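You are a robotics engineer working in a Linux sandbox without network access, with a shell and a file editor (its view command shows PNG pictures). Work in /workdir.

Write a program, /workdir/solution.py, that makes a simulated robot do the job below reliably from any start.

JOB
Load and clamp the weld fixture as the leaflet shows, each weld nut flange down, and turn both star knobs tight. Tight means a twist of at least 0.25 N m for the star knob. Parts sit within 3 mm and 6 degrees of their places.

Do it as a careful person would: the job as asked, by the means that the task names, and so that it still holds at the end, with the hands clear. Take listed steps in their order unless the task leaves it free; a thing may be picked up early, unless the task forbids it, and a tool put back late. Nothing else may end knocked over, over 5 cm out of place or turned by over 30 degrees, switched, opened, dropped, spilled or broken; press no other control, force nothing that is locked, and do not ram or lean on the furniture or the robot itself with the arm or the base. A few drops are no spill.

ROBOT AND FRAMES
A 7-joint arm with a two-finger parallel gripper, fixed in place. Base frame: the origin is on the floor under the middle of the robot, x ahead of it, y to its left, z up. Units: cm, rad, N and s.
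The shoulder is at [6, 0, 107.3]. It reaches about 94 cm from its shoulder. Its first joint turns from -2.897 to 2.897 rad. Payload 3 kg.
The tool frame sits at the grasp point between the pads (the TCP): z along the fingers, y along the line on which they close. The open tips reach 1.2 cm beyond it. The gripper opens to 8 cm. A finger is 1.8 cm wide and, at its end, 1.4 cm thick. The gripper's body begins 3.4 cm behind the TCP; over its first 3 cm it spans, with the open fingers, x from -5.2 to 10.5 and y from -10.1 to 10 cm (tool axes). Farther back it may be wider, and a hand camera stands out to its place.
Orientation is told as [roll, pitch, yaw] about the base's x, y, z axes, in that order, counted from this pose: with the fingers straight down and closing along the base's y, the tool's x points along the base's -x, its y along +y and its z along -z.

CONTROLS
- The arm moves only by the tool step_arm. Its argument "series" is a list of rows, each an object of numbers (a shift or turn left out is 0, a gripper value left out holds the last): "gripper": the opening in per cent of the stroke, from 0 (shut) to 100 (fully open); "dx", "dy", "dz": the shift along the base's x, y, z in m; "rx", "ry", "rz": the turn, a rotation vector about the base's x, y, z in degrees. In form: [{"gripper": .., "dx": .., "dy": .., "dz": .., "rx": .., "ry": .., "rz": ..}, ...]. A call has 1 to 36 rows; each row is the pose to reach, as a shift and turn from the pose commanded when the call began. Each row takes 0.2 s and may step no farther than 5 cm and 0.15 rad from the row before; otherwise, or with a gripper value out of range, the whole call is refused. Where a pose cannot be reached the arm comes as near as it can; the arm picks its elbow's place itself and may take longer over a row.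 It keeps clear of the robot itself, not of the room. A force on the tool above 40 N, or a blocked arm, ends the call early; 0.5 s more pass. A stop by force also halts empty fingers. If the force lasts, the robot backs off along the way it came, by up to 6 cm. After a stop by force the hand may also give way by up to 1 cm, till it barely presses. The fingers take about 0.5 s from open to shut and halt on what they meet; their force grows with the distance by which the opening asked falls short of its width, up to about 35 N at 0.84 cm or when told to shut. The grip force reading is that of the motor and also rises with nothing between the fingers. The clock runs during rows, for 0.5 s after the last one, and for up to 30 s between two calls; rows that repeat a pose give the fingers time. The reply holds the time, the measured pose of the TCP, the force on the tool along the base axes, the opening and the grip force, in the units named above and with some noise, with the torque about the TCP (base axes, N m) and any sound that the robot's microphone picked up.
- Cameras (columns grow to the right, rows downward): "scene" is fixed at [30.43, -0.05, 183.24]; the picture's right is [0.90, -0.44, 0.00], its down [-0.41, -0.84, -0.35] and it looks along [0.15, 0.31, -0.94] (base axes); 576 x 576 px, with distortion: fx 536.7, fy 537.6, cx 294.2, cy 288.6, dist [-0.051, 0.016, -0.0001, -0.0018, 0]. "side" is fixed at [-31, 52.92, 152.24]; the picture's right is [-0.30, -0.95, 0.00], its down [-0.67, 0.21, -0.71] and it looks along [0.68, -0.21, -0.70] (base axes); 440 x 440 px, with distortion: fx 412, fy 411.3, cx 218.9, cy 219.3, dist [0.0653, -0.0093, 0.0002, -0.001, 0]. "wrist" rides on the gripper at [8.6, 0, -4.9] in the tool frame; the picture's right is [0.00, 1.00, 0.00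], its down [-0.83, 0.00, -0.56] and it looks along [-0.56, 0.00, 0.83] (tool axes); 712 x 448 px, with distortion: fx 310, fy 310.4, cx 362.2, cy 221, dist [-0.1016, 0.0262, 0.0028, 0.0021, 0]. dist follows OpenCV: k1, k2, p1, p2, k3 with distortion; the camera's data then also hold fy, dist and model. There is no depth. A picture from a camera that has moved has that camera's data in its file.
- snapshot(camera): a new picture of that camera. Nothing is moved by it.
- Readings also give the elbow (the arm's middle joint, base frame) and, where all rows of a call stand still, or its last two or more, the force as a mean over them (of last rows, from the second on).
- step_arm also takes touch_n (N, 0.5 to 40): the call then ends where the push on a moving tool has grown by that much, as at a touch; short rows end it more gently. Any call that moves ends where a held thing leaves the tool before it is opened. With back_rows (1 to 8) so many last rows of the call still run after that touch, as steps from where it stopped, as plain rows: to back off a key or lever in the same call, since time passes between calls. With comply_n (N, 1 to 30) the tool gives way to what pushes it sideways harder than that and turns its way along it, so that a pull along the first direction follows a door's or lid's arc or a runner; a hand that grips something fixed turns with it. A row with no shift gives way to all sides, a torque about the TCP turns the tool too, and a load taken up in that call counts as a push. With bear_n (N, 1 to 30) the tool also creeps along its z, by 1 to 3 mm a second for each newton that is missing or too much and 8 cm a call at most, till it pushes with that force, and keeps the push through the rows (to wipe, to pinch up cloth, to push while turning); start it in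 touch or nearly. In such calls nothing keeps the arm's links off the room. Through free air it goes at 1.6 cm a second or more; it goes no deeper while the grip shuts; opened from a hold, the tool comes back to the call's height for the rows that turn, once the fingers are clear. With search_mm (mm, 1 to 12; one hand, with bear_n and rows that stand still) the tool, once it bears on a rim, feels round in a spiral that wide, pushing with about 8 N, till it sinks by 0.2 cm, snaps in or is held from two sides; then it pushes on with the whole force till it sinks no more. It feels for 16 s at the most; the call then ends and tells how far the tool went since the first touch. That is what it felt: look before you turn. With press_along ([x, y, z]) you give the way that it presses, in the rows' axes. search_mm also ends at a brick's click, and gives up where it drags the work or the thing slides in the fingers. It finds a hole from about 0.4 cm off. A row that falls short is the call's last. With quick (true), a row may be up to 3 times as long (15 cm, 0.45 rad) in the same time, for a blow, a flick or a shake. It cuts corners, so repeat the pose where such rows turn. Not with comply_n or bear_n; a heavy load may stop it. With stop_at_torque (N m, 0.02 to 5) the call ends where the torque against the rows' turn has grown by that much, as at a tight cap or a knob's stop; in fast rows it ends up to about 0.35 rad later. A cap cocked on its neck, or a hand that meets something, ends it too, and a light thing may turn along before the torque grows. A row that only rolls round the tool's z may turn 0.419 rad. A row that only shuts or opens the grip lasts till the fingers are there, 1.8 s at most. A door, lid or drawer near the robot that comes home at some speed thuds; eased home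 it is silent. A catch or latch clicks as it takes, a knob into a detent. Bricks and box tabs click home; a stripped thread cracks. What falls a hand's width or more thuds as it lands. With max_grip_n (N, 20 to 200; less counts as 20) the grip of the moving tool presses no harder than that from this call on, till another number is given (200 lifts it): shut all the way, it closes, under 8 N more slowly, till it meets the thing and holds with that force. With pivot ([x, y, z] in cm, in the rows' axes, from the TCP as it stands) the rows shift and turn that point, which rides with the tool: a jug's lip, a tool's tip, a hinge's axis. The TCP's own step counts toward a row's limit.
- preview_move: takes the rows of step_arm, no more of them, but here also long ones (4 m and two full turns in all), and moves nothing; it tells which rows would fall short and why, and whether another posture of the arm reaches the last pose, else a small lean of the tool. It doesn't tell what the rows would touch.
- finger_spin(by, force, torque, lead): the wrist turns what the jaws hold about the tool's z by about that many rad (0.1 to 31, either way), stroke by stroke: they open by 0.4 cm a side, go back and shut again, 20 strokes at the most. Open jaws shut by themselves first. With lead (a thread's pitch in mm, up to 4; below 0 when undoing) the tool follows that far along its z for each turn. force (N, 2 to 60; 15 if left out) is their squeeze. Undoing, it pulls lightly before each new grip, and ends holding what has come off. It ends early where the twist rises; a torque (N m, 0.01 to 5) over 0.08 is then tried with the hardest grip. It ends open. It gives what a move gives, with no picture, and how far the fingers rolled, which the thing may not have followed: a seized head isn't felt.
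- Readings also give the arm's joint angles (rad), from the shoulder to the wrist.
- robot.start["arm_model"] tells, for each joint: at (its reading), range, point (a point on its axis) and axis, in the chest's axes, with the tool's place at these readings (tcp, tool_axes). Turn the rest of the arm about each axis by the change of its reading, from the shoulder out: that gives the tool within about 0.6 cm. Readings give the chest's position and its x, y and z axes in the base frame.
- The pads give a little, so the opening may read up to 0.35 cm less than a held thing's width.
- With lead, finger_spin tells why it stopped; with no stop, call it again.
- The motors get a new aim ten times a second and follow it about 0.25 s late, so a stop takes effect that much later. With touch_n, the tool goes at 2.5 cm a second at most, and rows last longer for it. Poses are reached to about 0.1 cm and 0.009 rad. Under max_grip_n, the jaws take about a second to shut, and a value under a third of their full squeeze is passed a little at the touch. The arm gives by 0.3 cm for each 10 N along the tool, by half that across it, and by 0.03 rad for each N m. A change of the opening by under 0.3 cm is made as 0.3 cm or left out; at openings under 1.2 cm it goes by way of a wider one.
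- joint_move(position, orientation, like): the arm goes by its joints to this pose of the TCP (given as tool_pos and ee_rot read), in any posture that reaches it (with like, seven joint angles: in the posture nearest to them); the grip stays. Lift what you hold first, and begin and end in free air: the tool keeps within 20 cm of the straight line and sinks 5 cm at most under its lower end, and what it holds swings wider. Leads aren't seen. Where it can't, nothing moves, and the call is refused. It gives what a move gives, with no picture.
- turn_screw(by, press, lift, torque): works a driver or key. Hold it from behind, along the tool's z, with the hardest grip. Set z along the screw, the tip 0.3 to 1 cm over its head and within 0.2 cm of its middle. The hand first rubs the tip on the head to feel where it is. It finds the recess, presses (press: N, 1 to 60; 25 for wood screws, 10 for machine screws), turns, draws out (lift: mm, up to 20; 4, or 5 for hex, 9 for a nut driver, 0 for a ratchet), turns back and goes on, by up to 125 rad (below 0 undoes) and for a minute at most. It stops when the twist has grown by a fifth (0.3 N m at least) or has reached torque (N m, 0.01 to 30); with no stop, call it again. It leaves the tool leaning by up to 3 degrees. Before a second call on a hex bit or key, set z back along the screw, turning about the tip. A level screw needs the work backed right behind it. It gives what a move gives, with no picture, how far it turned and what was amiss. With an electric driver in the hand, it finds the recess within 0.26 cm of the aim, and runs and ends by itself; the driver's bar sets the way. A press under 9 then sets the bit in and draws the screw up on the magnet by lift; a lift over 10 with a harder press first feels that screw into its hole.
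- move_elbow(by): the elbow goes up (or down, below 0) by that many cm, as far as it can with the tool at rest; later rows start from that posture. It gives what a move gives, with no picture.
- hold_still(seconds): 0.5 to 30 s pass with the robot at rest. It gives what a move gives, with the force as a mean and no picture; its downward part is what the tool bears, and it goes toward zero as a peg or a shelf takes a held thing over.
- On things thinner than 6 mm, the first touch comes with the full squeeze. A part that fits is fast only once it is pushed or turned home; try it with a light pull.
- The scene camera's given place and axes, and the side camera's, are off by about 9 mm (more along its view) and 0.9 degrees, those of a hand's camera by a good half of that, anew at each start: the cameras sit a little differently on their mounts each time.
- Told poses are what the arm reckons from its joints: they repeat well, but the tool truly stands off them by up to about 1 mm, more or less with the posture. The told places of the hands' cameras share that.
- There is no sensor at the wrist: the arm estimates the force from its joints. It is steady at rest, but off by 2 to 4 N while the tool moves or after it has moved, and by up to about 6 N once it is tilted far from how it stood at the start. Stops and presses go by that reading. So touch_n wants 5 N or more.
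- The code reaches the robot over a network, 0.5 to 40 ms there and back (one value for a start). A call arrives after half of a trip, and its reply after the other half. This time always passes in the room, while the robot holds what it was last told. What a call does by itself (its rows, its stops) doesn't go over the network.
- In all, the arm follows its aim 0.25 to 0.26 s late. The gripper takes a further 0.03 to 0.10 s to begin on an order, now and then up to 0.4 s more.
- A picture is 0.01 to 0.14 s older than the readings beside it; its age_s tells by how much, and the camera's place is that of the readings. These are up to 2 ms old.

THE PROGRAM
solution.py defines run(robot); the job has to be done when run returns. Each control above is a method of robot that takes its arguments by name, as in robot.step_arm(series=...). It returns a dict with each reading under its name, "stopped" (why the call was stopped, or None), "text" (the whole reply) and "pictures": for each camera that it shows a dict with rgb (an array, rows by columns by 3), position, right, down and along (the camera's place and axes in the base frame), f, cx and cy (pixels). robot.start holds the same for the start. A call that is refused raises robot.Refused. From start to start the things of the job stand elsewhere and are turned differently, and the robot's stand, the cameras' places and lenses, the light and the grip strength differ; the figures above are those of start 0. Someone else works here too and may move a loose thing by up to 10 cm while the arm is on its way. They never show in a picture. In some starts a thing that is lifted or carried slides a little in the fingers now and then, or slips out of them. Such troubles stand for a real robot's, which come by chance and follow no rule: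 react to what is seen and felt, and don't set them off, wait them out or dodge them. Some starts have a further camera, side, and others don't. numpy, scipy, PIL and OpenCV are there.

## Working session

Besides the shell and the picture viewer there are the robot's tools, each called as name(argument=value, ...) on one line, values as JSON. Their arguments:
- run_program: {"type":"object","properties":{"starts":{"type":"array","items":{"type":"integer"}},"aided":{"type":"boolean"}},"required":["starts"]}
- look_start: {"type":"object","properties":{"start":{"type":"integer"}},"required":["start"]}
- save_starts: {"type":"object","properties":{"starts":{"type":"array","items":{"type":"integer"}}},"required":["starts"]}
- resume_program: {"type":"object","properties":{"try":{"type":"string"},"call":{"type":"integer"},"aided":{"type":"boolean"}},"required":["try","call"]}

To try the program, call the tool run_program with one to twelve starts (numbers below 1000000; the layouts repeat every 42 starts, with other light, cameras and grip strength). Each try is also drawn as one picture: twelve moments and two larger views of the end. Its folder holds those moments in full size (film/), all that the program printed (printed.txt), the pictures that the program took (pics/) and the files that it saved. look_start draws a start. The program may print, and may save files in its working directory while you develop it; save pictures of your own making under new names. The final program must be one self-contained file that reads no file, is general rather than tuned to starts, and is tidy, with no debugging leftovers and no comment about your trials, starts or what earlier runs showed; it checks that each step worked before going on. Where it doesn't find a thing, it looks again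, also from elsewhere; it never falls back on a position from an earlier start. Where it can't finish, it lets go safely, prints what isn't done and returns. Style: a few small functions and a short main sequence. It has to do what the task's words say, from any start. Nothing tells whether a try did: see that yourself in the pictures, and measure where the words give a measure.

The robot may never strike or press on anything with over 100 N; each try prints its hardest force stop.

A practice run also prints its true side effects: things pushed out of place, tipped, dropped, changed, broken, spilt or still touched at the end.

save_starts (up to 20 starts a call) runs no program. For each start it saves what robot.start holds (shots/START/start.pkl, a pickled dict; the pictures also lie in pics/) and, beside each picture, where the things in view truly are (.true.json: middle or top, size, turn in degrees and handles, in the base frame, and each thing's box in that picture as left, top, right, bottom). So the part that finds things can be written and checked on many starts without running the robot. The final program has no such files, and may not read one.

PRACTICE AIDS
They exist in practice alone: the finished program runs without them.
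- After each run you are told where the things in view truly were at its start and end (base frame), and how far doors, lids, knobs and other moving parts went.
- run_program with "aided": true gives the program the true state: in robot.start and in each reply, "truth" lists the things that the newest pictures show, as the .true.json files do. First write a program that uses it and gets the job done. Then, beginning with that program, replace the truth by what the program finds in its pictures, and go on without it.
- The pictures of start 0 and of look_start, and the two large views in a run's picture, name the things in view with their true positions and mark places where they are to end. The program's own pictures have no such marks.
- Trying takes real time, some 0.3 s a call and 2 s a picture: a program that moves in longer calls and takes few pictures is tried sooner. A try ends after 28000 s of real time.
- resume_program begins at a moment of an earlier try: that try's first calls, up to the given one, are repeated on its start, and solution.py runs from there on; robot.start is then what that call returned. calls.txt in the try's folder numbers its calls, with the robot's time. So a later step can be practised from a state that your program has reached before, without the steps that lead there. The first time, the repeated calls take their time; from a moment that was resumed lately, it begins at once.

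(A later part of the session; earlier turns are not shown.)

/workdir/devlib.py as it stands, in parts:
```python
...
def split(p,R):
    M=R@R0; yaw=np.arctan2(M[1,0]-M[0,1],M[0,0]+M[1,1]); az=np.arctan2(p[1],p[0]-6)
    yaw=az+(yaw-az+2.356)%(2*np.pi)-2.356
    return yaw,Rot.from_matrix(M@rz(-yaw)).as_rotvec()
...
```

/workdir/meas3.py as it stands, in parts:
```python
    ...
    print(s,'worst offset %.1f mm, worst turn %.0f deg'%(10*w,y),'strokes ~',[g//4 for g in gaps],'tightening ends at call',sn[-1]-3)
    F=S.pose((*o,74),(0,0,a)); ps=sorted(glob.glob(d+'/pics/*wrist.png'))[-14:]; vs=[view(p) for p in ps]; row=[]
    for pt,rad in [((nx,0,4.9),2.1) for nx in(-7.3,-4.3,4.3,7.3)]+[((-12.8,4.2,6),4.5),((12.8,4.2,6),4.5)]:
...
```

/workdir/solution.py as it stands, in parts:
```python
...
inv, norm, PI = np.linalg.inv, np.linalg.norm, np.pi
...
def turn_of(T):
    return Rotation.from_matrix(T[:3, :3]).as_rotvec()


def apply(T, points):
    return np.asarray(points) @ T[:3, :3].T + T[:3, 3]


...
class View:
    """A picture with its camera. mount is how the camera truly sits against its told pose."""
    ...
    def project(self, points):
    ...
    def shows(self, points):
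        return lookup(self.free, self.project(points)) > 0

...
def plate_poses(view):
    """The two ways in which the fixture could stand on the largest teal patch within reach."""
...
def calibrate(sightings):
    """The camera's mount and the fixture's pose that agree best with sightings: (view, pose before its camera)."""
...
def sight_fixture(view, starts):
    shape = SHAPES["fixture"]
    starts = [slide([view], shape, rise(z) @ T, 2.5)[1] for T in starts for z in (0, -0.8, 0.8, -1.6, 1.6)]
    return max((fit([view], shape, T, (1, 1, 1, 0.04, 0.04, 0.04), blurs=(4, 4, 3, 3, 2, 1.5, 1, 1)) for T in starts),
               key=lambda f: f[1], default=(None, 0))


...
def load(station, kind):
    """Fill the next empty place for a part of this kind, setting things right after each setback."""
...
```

View /workdir/runs/056_start440/film.png

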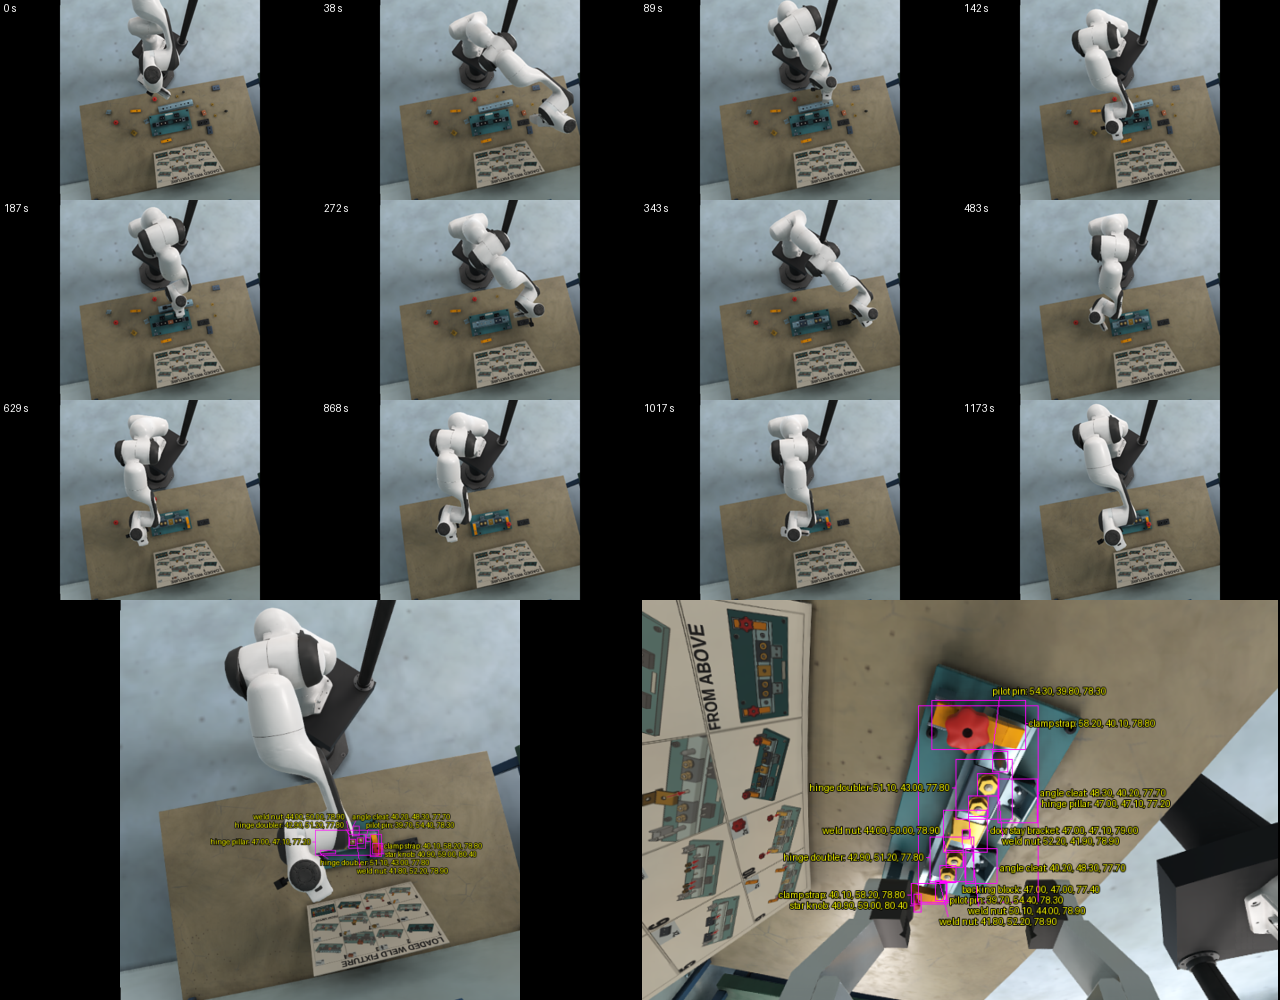

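```bash
cd /workdir && python3 - <<'E'
import json,glob
for s in (413,416,418,422,426,431,435,440,444,449):
    j=json.load(open(f'shots/{s%42}/pics/000_scene.true.json'))
    names={t['name'] for t in j['things']}
    print(s,s%42,[ (t['name'],t['centre'],t.get('yaw')) for t in j['things'] if 'fix' in t['name'] or 'plate' in t['name'] or 'base' in t['name']], [k for k in j if k!='things'])
print(names)
E
grep -n "^def \|^class " solution.py | head -120
```

```text
413 35 [] ['time_s']
416 38 [] ['time_s']
418 40 [] ['time_s']
422 2 [] ['time_s']
426 6 [] ['time_s']
431 11 [] ['time_s']
435 15 [] ['time_s']
440 20 [] ['time_s']
444 24 [] ['time_s']
449 29 [] ['time_s']
{'pilot pin', 'clamp strap', 'backing block', 'angle cleat', 'hinge pillar', 'weld nut', 'hinge doubler', 'door stay bracket', 'star knob'}
29:def pose(shift=(0, 0, 0), turn=(0, 0, 0)):
35:def spin(angle):
39:def rise(height):
43:def tipping(a, b):
49:def turn_of(T):
53:def apply(T, points):
57:def apart(A, B, points):
62:def standing(T, points, clearance=0.0):
67:def box(xs, ys, zs):
71:def bar(xs, profile):
75:def lathe(x, y, *profile, n=20):
81:def edge_samples(a, b, normals):
88:class Shape:
163:def channel(length, height):
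168:def fixture_half(s):
216:class Thing:
234:def buried(shape, T, things):
240:def hand_boxes(opening):
250:def hand_corners(opening):
259:class View:
344:def lookup(image, pixels):
351:def normals_in(view, points, directions):
359:def fit(views, shape, start, slack, others=(), axes=np.eye(4), blurs=(3, 3, 2, 1.5, 1, 1)):
386:def slide(views, shape, T, reach, others=(), heights=(0,)):
410:def plate_poses(view):
427:def calibrate(sightings):
458:def covered(view, solids, margin):
462:def confusing(things, colour, level):
468:def coloured(views, colour, points, known):
478:def bench_top(views, known):
487:def on_plate(fixture, point):
491:def on_bench(fixture, top, points):
495:def likeness(views, thing, others):
510:def unexplained(view, known):
523:def attitudes(kind):
535:def unsunk(T, shape):
540:def placings(kind, up, seed, yaw):
549:def lookalikes(thing):
554:def leading(scored, count):
558:def identify(views, kind, seed, yaw, others, tumbled):
593:def thickest(cells, untried, least):
601:def seeds(views, things, colour, height, area):
620:def explain(views, things, kinds, seed, yaw, tumbled):
630:def find_parts(views, known, wanted, top, point=None, least=0.45):
657:def find_leaflet(views, fixture):
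671:class Setback(Exception):
675:class Stuck(Exception):
679:def need(ok, otherwise):
684:def bearing(point):
688:def wrist_turn(T):
694:def leeway(T):
701:def outward(T):
706:def radius(point):
710:def between(A, B, step):
721:def facing(target, distance, yaw, lean):
727:class Arm:
811:class Grasp:
819:class Space:
849:def lifted(T, height):
854:def above(T, height):
859:def lean_of(T):
863:def strain(T):
868:def usable(T, strained=0):
873:def square_grasps(kind):
882:def between_jaws(skin, T):
888:def bite(points, askew):
900:def rough_grasp(thing, skin, square, askew, play):
920:def rough_grasps(thing, holds, play):
925:def random_holds(thing):
939:def nearby_holds(thing, grasp):
945:def plan_release(held, width):
961:def best_picks(thing, options, space, least, count):
981:def plan_load(thing, goal, space, now):
996:def plan_fetch(thing, space, play):
1007:def plan_drag(thing, space):
1030:def way_out(T):
1036:def handy(thing, goal, space, now):
1044:def plan_rest(held, width, now, spots, clearances, space, goal, top):
1067:def plan_strokes(held, goal, space, ways):
1078:def plan_route(start, goal, space, opening, held):
1111:class Station:
1179:def sight_fixture(view, starts):
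1186:def first_sights(arm):
1199:def look_round(station, first):
1225:def survey(station):
1233:def review(station, point, least=0.45):
1243:def find(station, kind):
1255:def pick(station, thing, grasp):
1276:def let_go(station):
1285:def set_down(station):
1303:def in_hand(view, held):
1320:def insert(station, target):
1348:def snug(arm):
1357:def tighten(station, target, stroke):
1381:def sits(kind, T, goal):
1388:def check_seat(station, thing):
1401:def seat(station, thing, grasp, target):
1415:def screw_home(station, knob, goal):
1428:def drag(station, thing):
1443:def fetch(station, parts):
1457:def uncover(station, kind):
1465:def advance(station, kind, goal):
1484:def recover(station):
1499:def load(station, kind):
1516:def withdraw(station):
1525:def run(robot):
```

```bash
cd /workdir && sed -n '405,456p;1179,1232p;1348,1400p;1516,1537p' solution.py
```

```text
            cv2.scaleAdd(patch, weight, match, match)
        total += lookup(match, moves + r)
    return total.max(), pose(shifts[total.argmax()]) @ T


def plate_poses(view):
    """The two ways in which the fixture could stand on the largest teal patch within reach."""
    teal = cv2.morphologyEx(view.colours["teal"].astype(np.uint8), cv2.MORPH_OPEN, np.ones((3, 3)))
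    labels = cv2.connectedComponents(cv2.dilate(teal, np.ones((9, 9))))[1][teal > 0]
    if len(labels) < 100:
        return []
    points = view.on_level(np.argwhere(teal)[:, ::-1], BENCH + 1.2)[:, :2]
    near = norm(points - SHOULDER[:2], axis=1) < 85
    if near.sum() < 100:
        return []
    middle, size, angle = cv2.minAreaRect(points[labels == np.bincount(labels[near]).argmax()].astype(np.float32))
    if not 10 < max(size) < 45:
        return []
    yaw = np.radians(angle + 90 * (size[1] > size[0]))
    return [pose((*middle, BENCH), (0, 0, yaw + k * PI)) @ pose((0, -0.4, 0)) for k in (0, 1)]


def calibrate(sightings):
    """The camera's mount and the fixture's pose that agree best with sightings: (view, pose before its camera)."""
    marks = box((-14, -7, 0, 7, 14), (-6, 0, 7), (1, 4))
    shown = [(view, marks[view.shows(apply(view.camera @ seen, marks))], seen) for view, seen in sightings]

    def unpack(x):
        return pose(x[:3], x[3:6]), pose((*x[6:8], BENCH + x[8]), (0, 0, x[9]))

    def errors(x):
        mount, fixture = unpack(x)
        off = [apply(inv(view.told @ mount) @ fixture, points) - apply(seen, points) for view, points, seen in shown]
        return np.r_[np.vstack(off).ravel() / 0.25, x[:3] / 0.4, x[3:6] / 0.012, x[8] / 0.06]

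    first = sightings[0][0].told @ sightings[0][1]
    return unpack(least_squares(errors, np.r_[np.zeros(6), first[:2, 3], 0, turn_of(first)[2]], loss="soft_l1").x)


# ---------------------------------------------------------------- finding things

KINDS = {"steel": ("pillar", "doubler", "cleat", "pin"), "brass": ("strap", "bracket", "nut"),
         "copper": ("block",), "red": ("knob",)}
COLOUR = {kind: colour for colour, kinds in KINDS.items() for kind in kinds}
PERIOD = dict(pillar=PI, doubler=PI, block=PI, nut=PI / 3, knob=PI / 3, pin=PI / 12,
              strap=2 * PI, bracket=2 * PI, cleat=2 * PI)       # turns that leave a part as it was
GRID = np.dstack(np.meshgrid(np.arange(-64, 64, 0.4), np.arange(-36, 36, 0.4), 0)).reshape(-1, 3)
GRID_SIZE = (180, 320)
FLAT = (1, 1, 0.05, 0.005, 0.005, 0.3)                          # the slack of a part that stays as it lies
ASKEW = (1, 1, 0.4, 0.2, 0.2, 0.3)                              # and of one that may lie any way
PATIENCE = 600                                                  # the longest that one search may take (s)

def sight_fixture(view, starts):
    shape = SHAPES["fixture"]
    starts = [slide([view], shape, rise(z) @ T, 2.5)[1] for T in starts for z in (0, -0.8, 0.8, -1.6, 1.6)]
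    return max((fit([view], shape, T, (1, 1, 1, 0.04, 0.04, 0.04), blurs=(4, 4, 3, 3, 2, 1.5, 1, 1)) for T in starts),
               key=lambda f: f[1], default=(None, 0))


def first_sights(arm):
    """Pictures from high over the fixture, each with the fixture's pose in it."""
    spots = [T[:3, 3] for picture in arm.robot.start["pictures"].values() for T in plate_poses(View(picture))[:1]]
    spots += [(SHOULDER[0] + 58 * np.cos(a), 58 * np.sin(a), BENCH) for a in (0, 0.7, -0.7)]
    for spot in spots:
        arm.move(rise(max(0, 108 - arm.pose[2, 3])) @ arm.pose, opening=8)
        arm.move(facing(spot, 46, bearing(spot), -0.15))
        view = arm.look()
        T, score = sight_fixture(view, plate_poses(view))
        if score > 0.45:
            yield view, inv(view.camera) @ T


def look_round(station, first):
    """Look over the bench and work out how the camera sits. Gives the views, or None if they don't agree."""
    arm, sightings, views = station.arm, [first], [first[0]]

    def update(leaflet_views):
        arm.mount, F = calibrate(sightings)
        for view in views:
            view.camera = view.told @ arm.mount
        station.things[:2] = Thing("fixture", F, False), Thing("holder", F, False)
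        if leaflet_views:
            station.things[2:] = [find_leaflet(leaflet_views, station.fixture)]

    update(views)
    round_fixture = [(0, 0, 27, -PI / 2, -0.1), (0, 0, 27, PI / 2, -0.1), (0, -2, 27, PI, -0.35)]
    for x, y, distance, turn, lean in round_fixture + [(x, y, 33, 0, -0.25) for x, y in LOOKOUTS]:
        F = station.fixture.pose
        views.append(station.look_at(apply(F, (x, y, 0)), distance, turn_of(F)[2] + PI / 2 + turn, lean))
        T, score = sight_fixture(views[-1], [F])
        if score > 0.45:
            sightings.append((views[-1], inv(views[-1].camera) @ T))
            update(None)
    update(views)
    agreeing = [view for view, seen in sightings if norm((view.camera @ seen - station.fixture.pose)[:3, 3]) < 0.3]
    return views if sum(view in agreeing for view in views[1:4]) >= 2 else None


def survey(station):
    """Find the fixture, the leaflet and the parts."""
    views = next(filter(None, (look_round(station, first) for first in first_sights(station.arm))), None)
    need(views, "the fixture is not to be seen")
    station.top = bench_top(views, station.things)
    station.things += find_parts(views, station.things, station.missing(), station.top)


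def snug(arm):
    """Turn the held knob on a little, since the hand swings back from a stop; tells whether it is then tight."""
    twists = []
    for T in [arm.pose @ spin(a) for a in (0.12, 0.23, 0.34)]:
        arm.send([T] * 2)
        twists.append(arm.reply["ft_torque"][2])
    return np.mean(twists) > TIGHT


def tighten(station, target, stroke):
    """Screw the held knob down, stroke by stroke, till it is tight; lets go and gives its pose."""
    arm, grip, stops = station.arm, inv(station.held.pose), 0
    T = pose((arm.pose @ station.held.pose)[:3, 3], turn_of(target))
    lead = PITCH * stroke / (2 * PI)
    try:
        for _ in range(int(12 * 2 * PI / stroke)):
            need(2.9 < arm.opening < 4.1, "the knob is not between the jaws")
            path = [rise(-lead * s) @ T @ spin(-stroke * s) @ grip for s in np.linspace(0, 1, 18)[1:]]
            stops = 0 if arm.send(path, stop_at_torque=TWIST, touch_n=15) else stops + 1
            need(not stops or arm.reply["stopped"], "the hand can't follow the stroke")
            tight = stops > 1 and snug(arm)
            turned = -turn_of(inv(T) @ arm.pose @ inv(grip))[2]
            if tight:
                return pose(target[:3, 3], turn_of(T @ spin(-turned)))
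            T = rise(-min(lead, (T - target)[2, 3])) @ T @ spin((PI / 6 - turned) % (PI / 3) - PI / 6)
            arm.grip(KNOB_CLEAR)
            arm.move(T @ grip)
            arm.grip(0, 30)
        raise Setback("the knob doesn't get tight")
    finally:
        let_go(station)


def sits(kind, T, goal):
    """Whether a part at T is in its place."""
    off, period = inv(goal) @ T, PERIOD[kind]
    yaw = (np.arctan2(off[1, 0], off[0, 0]) + period / 2) % period - period / 2
    return norm(off[:3, 3]) < 0.27 and off[2, 2] > np.cos(0.09) and (abs(yaw) < 0.09 or kind in ("pin", "knob"))


def check_seat(station, thing):
    """Make sure that a part that has been let go sits as it should, if need be with a second look."""
    views, slack = [station.arm.look()], (0.2, 0.2, 0.05, 0.03, 0.03, 0.1)
    starts = [thing.pose @ spin(a) for a in ((0, -0.35, 0.35) if PERIOD[thing.kind] < 2 else (0,))]
    for turn in (0.8, -0.8, None):
        T, score = max((fit(views, thing.shape, T, slack, station.things) for T in starts), key=lambda f: f[1])
        if score > 0.5 and sits(thing.kind, T, thing.pose):
            return station.things.append(thing)
        if turn:
            views.append(station.look_at(thing.middle, 20, bearing(thing.middle) + turn, -0.2))
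    raise Setback(f"the {thing.kind} doesn't sit in its place")


def withdraw(station):
    """Lower what is still held till it touches, let it go, and lift the hand clear."""
    arm = station.arm
    if station.held:
        arm.move(standing(arm.pose, hand_corners(arm.opening), 0.2), step=0.3, touch_n=6)
        let_go(station)
    arm.move(rise(max(0, BENCH + 24 - arm.pose[2, 3])) @ arm.pose)


def run(robot):
    station, left = Station(robot), list(PARTS)
    try:
        survey(station)
        while left:
            load(station, left[0])
            left.pop(0)
        print("The fixture is loaded and both knobs are tight.")
    except (Setback, Stuck) as trouble:
        print(f"Stopped, because {trouble}. Not done: {', '.join(left)}.")
    finally:
        with contextlib.suppress(Setback):
            withdraw(station)
```

```bash
cd /workdir && cat > meas4.py <<'E'
import numpy as np,glob,json,cv2,solution as S
from numpy.linalg import inv
def view(p,op):
    j=json.load(open(p[:-3]+'json')); im=cv2.imread(p); j['rgb']=im[:,:,::-1].copy(); v=S.View(j,opening=op); v.bgr=im; return v
rows=[]
for s in (413,416,418,422,426,431,435,440,444,449):
    d=f'runs/056_start{s}'; allp=sorted(glob.glob(d+'/pics/*wrist.png'),key=lambda p:int(p.split('/')[-1].split('_')[0]))
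    early=[view(p,8) for p in allp[1:5]]
    T,sc=S.sight_fixture(early[0],S.plate_poses(early[0])); sight=[(early[0],inv(early[0].camera)@T)]
    mount,F=S.calibrate(sight)
    for v in early[1:]:
        v.camera=v.told@mount; T,sc=S.sight_fixture(v,[F])
        if sc>0.45: sight.append((v,inv(v.camera)@T)); mount,F=S.calibrate(sight)
    ps=allp[-22:]; vs=[view(p,5) for p in ps]
    for v in vs: v.camera=v.told@mount
    ids=[int(p.split('/')[-1].split('_')[0]) for p in ps]
    after=[k for k in range(1,len(ids)) if ids[k]-ids[k-1]>40]
    print(s,np.round(F[:3,3],1),round(np.degrees(S.turn_of(F)[2])),len(sight),after,flush=True)
    row=[]
    for pt,rad in [((nx,0,4.9),2.1) for nx in(-7.3,-4.3,4.3,7.3)]+[((-12.8,4.2,6),4.5),((12.8,4.2,6),4.5)]:
        Q=S.apply(F,[pt])
        def cost(v):
            e=v.camera[:3,3]-Q[0]; u=v.project(Q)[0]; n=np.linalg.norm(e)
            return abs(n-13)+100*(not(v.shows(Q)[0] and 70<u[0]<640 and 50<u[1]<390))+10*abs(e[2]/n-0.72)+30*(u[1]>290)
        v=vs[after[0 if pt[0]<0 else -1]] if rad>3 else min(vs[max(0,after[0]-6):],key=cost)
        u=v.project(Q)[0]; r=int(310*rad/np.linalg.norm(v.camera[:3,3]-Q[0]))
        row.append(cv2.resize(cv2.getRectSubPix(v.bgr,(2*r,2*r),tuple(map(float,u))),(140,140),interpolation=cv2.INTER_CUBIC))
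    row=np.hstack(row); cv2.putText(row,str(s),(2,16),0,0.6,(0,255,255),2); rows.append(row)
cv2.imwrite('v/nuts56.png',np.hstack([np.vstack(rows[:5]),np.zeros((700,20,3),np.uint8),np.vstack(rows[5:])]))
ends=[]
for s in (413,416,418,422,426,431,435,440,444,449):
    im=cv2.imread(f'runs/056_start{s}/film.png')[600:,640:]; cv2.putText(im,str(s),(5,25),0,0.9,(0,255,255),2); ends.append(im)
cv2.imwrite('v/ends56a.png',np.vstack([np.hstack(ends[0:3]),np.hstack(ends[3:6])]))
cv2.imwrite('v/ends56b.png',np.vstack([np.hstack(ends[6:8]),np.hstack(ends[8:10])]))
E
timeout 500 python3 meas4.py; md5sum solution.py
```

```text
413 [54.1 47.1 74. ] -45 4 [18, 21]
416 [43.5 36.5 74. ] -45 4 [18, 21]
418 [51.5  5.  74. ] -90 4 [18, 21]
422 [43.4 36.5 74. ] -45 4 [18, 21]
426 [50.6 29.3 74. ] -45 4 [14, 21]
431 [32.9 47.1 74. ] -44 4 [14, 21]
435 [50.5 29.4 74. ] -45 4 [14, 21]
440 [47. 47. 74.] -45 4 [6, 21]
444 [61.2 25.9 74. ] -45 4 [14, 21]
449 [56.5 -5.  74. ] -90 4 [18, 21]
c11cbbade2573409bdea77653f239808  solution.py
```

View /workdir/v/nuts56.png

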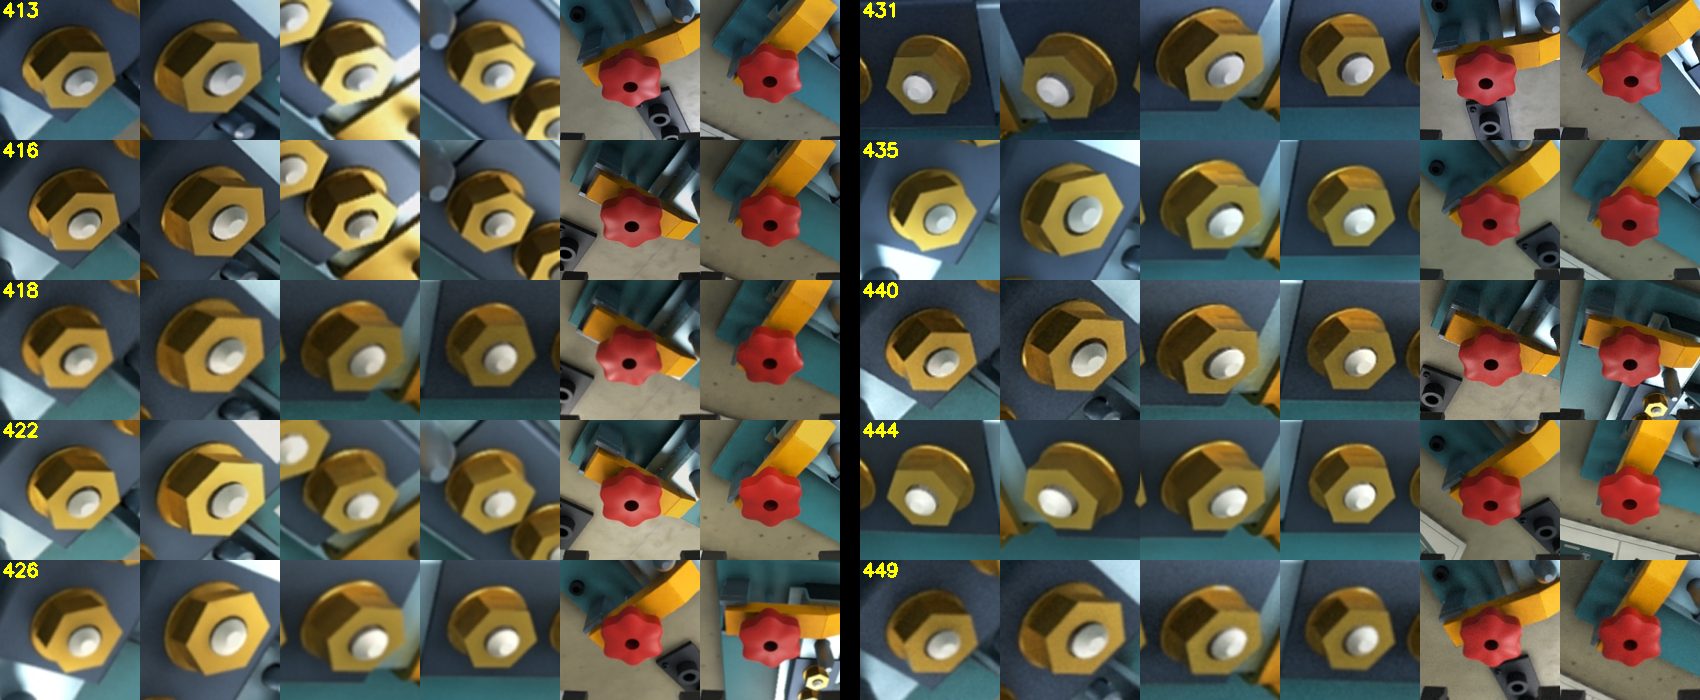

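View /workdir/v/ends56a.png

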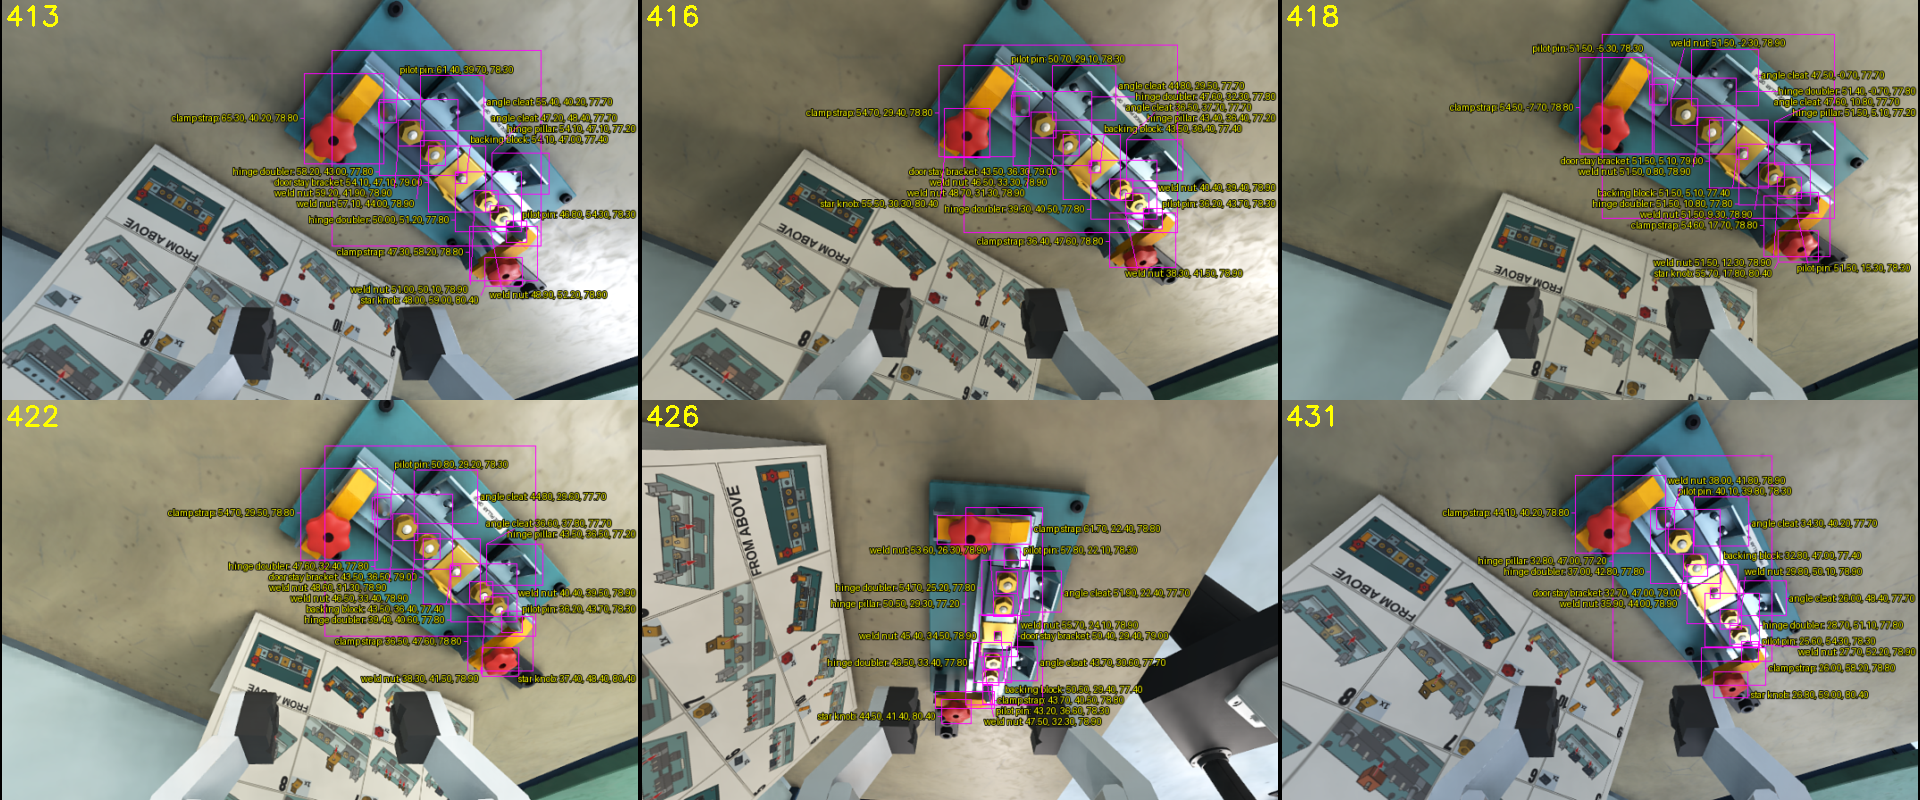

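View /workdir/v/ends56b.png

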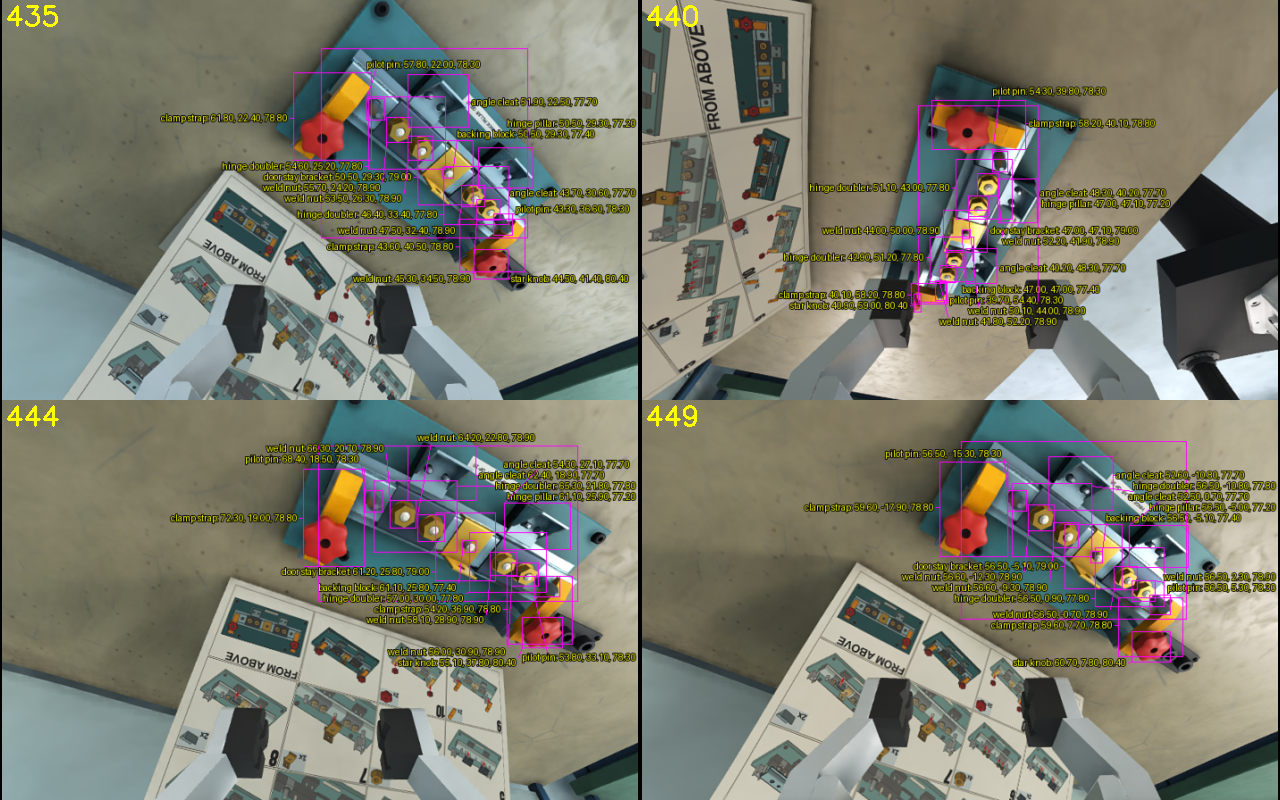

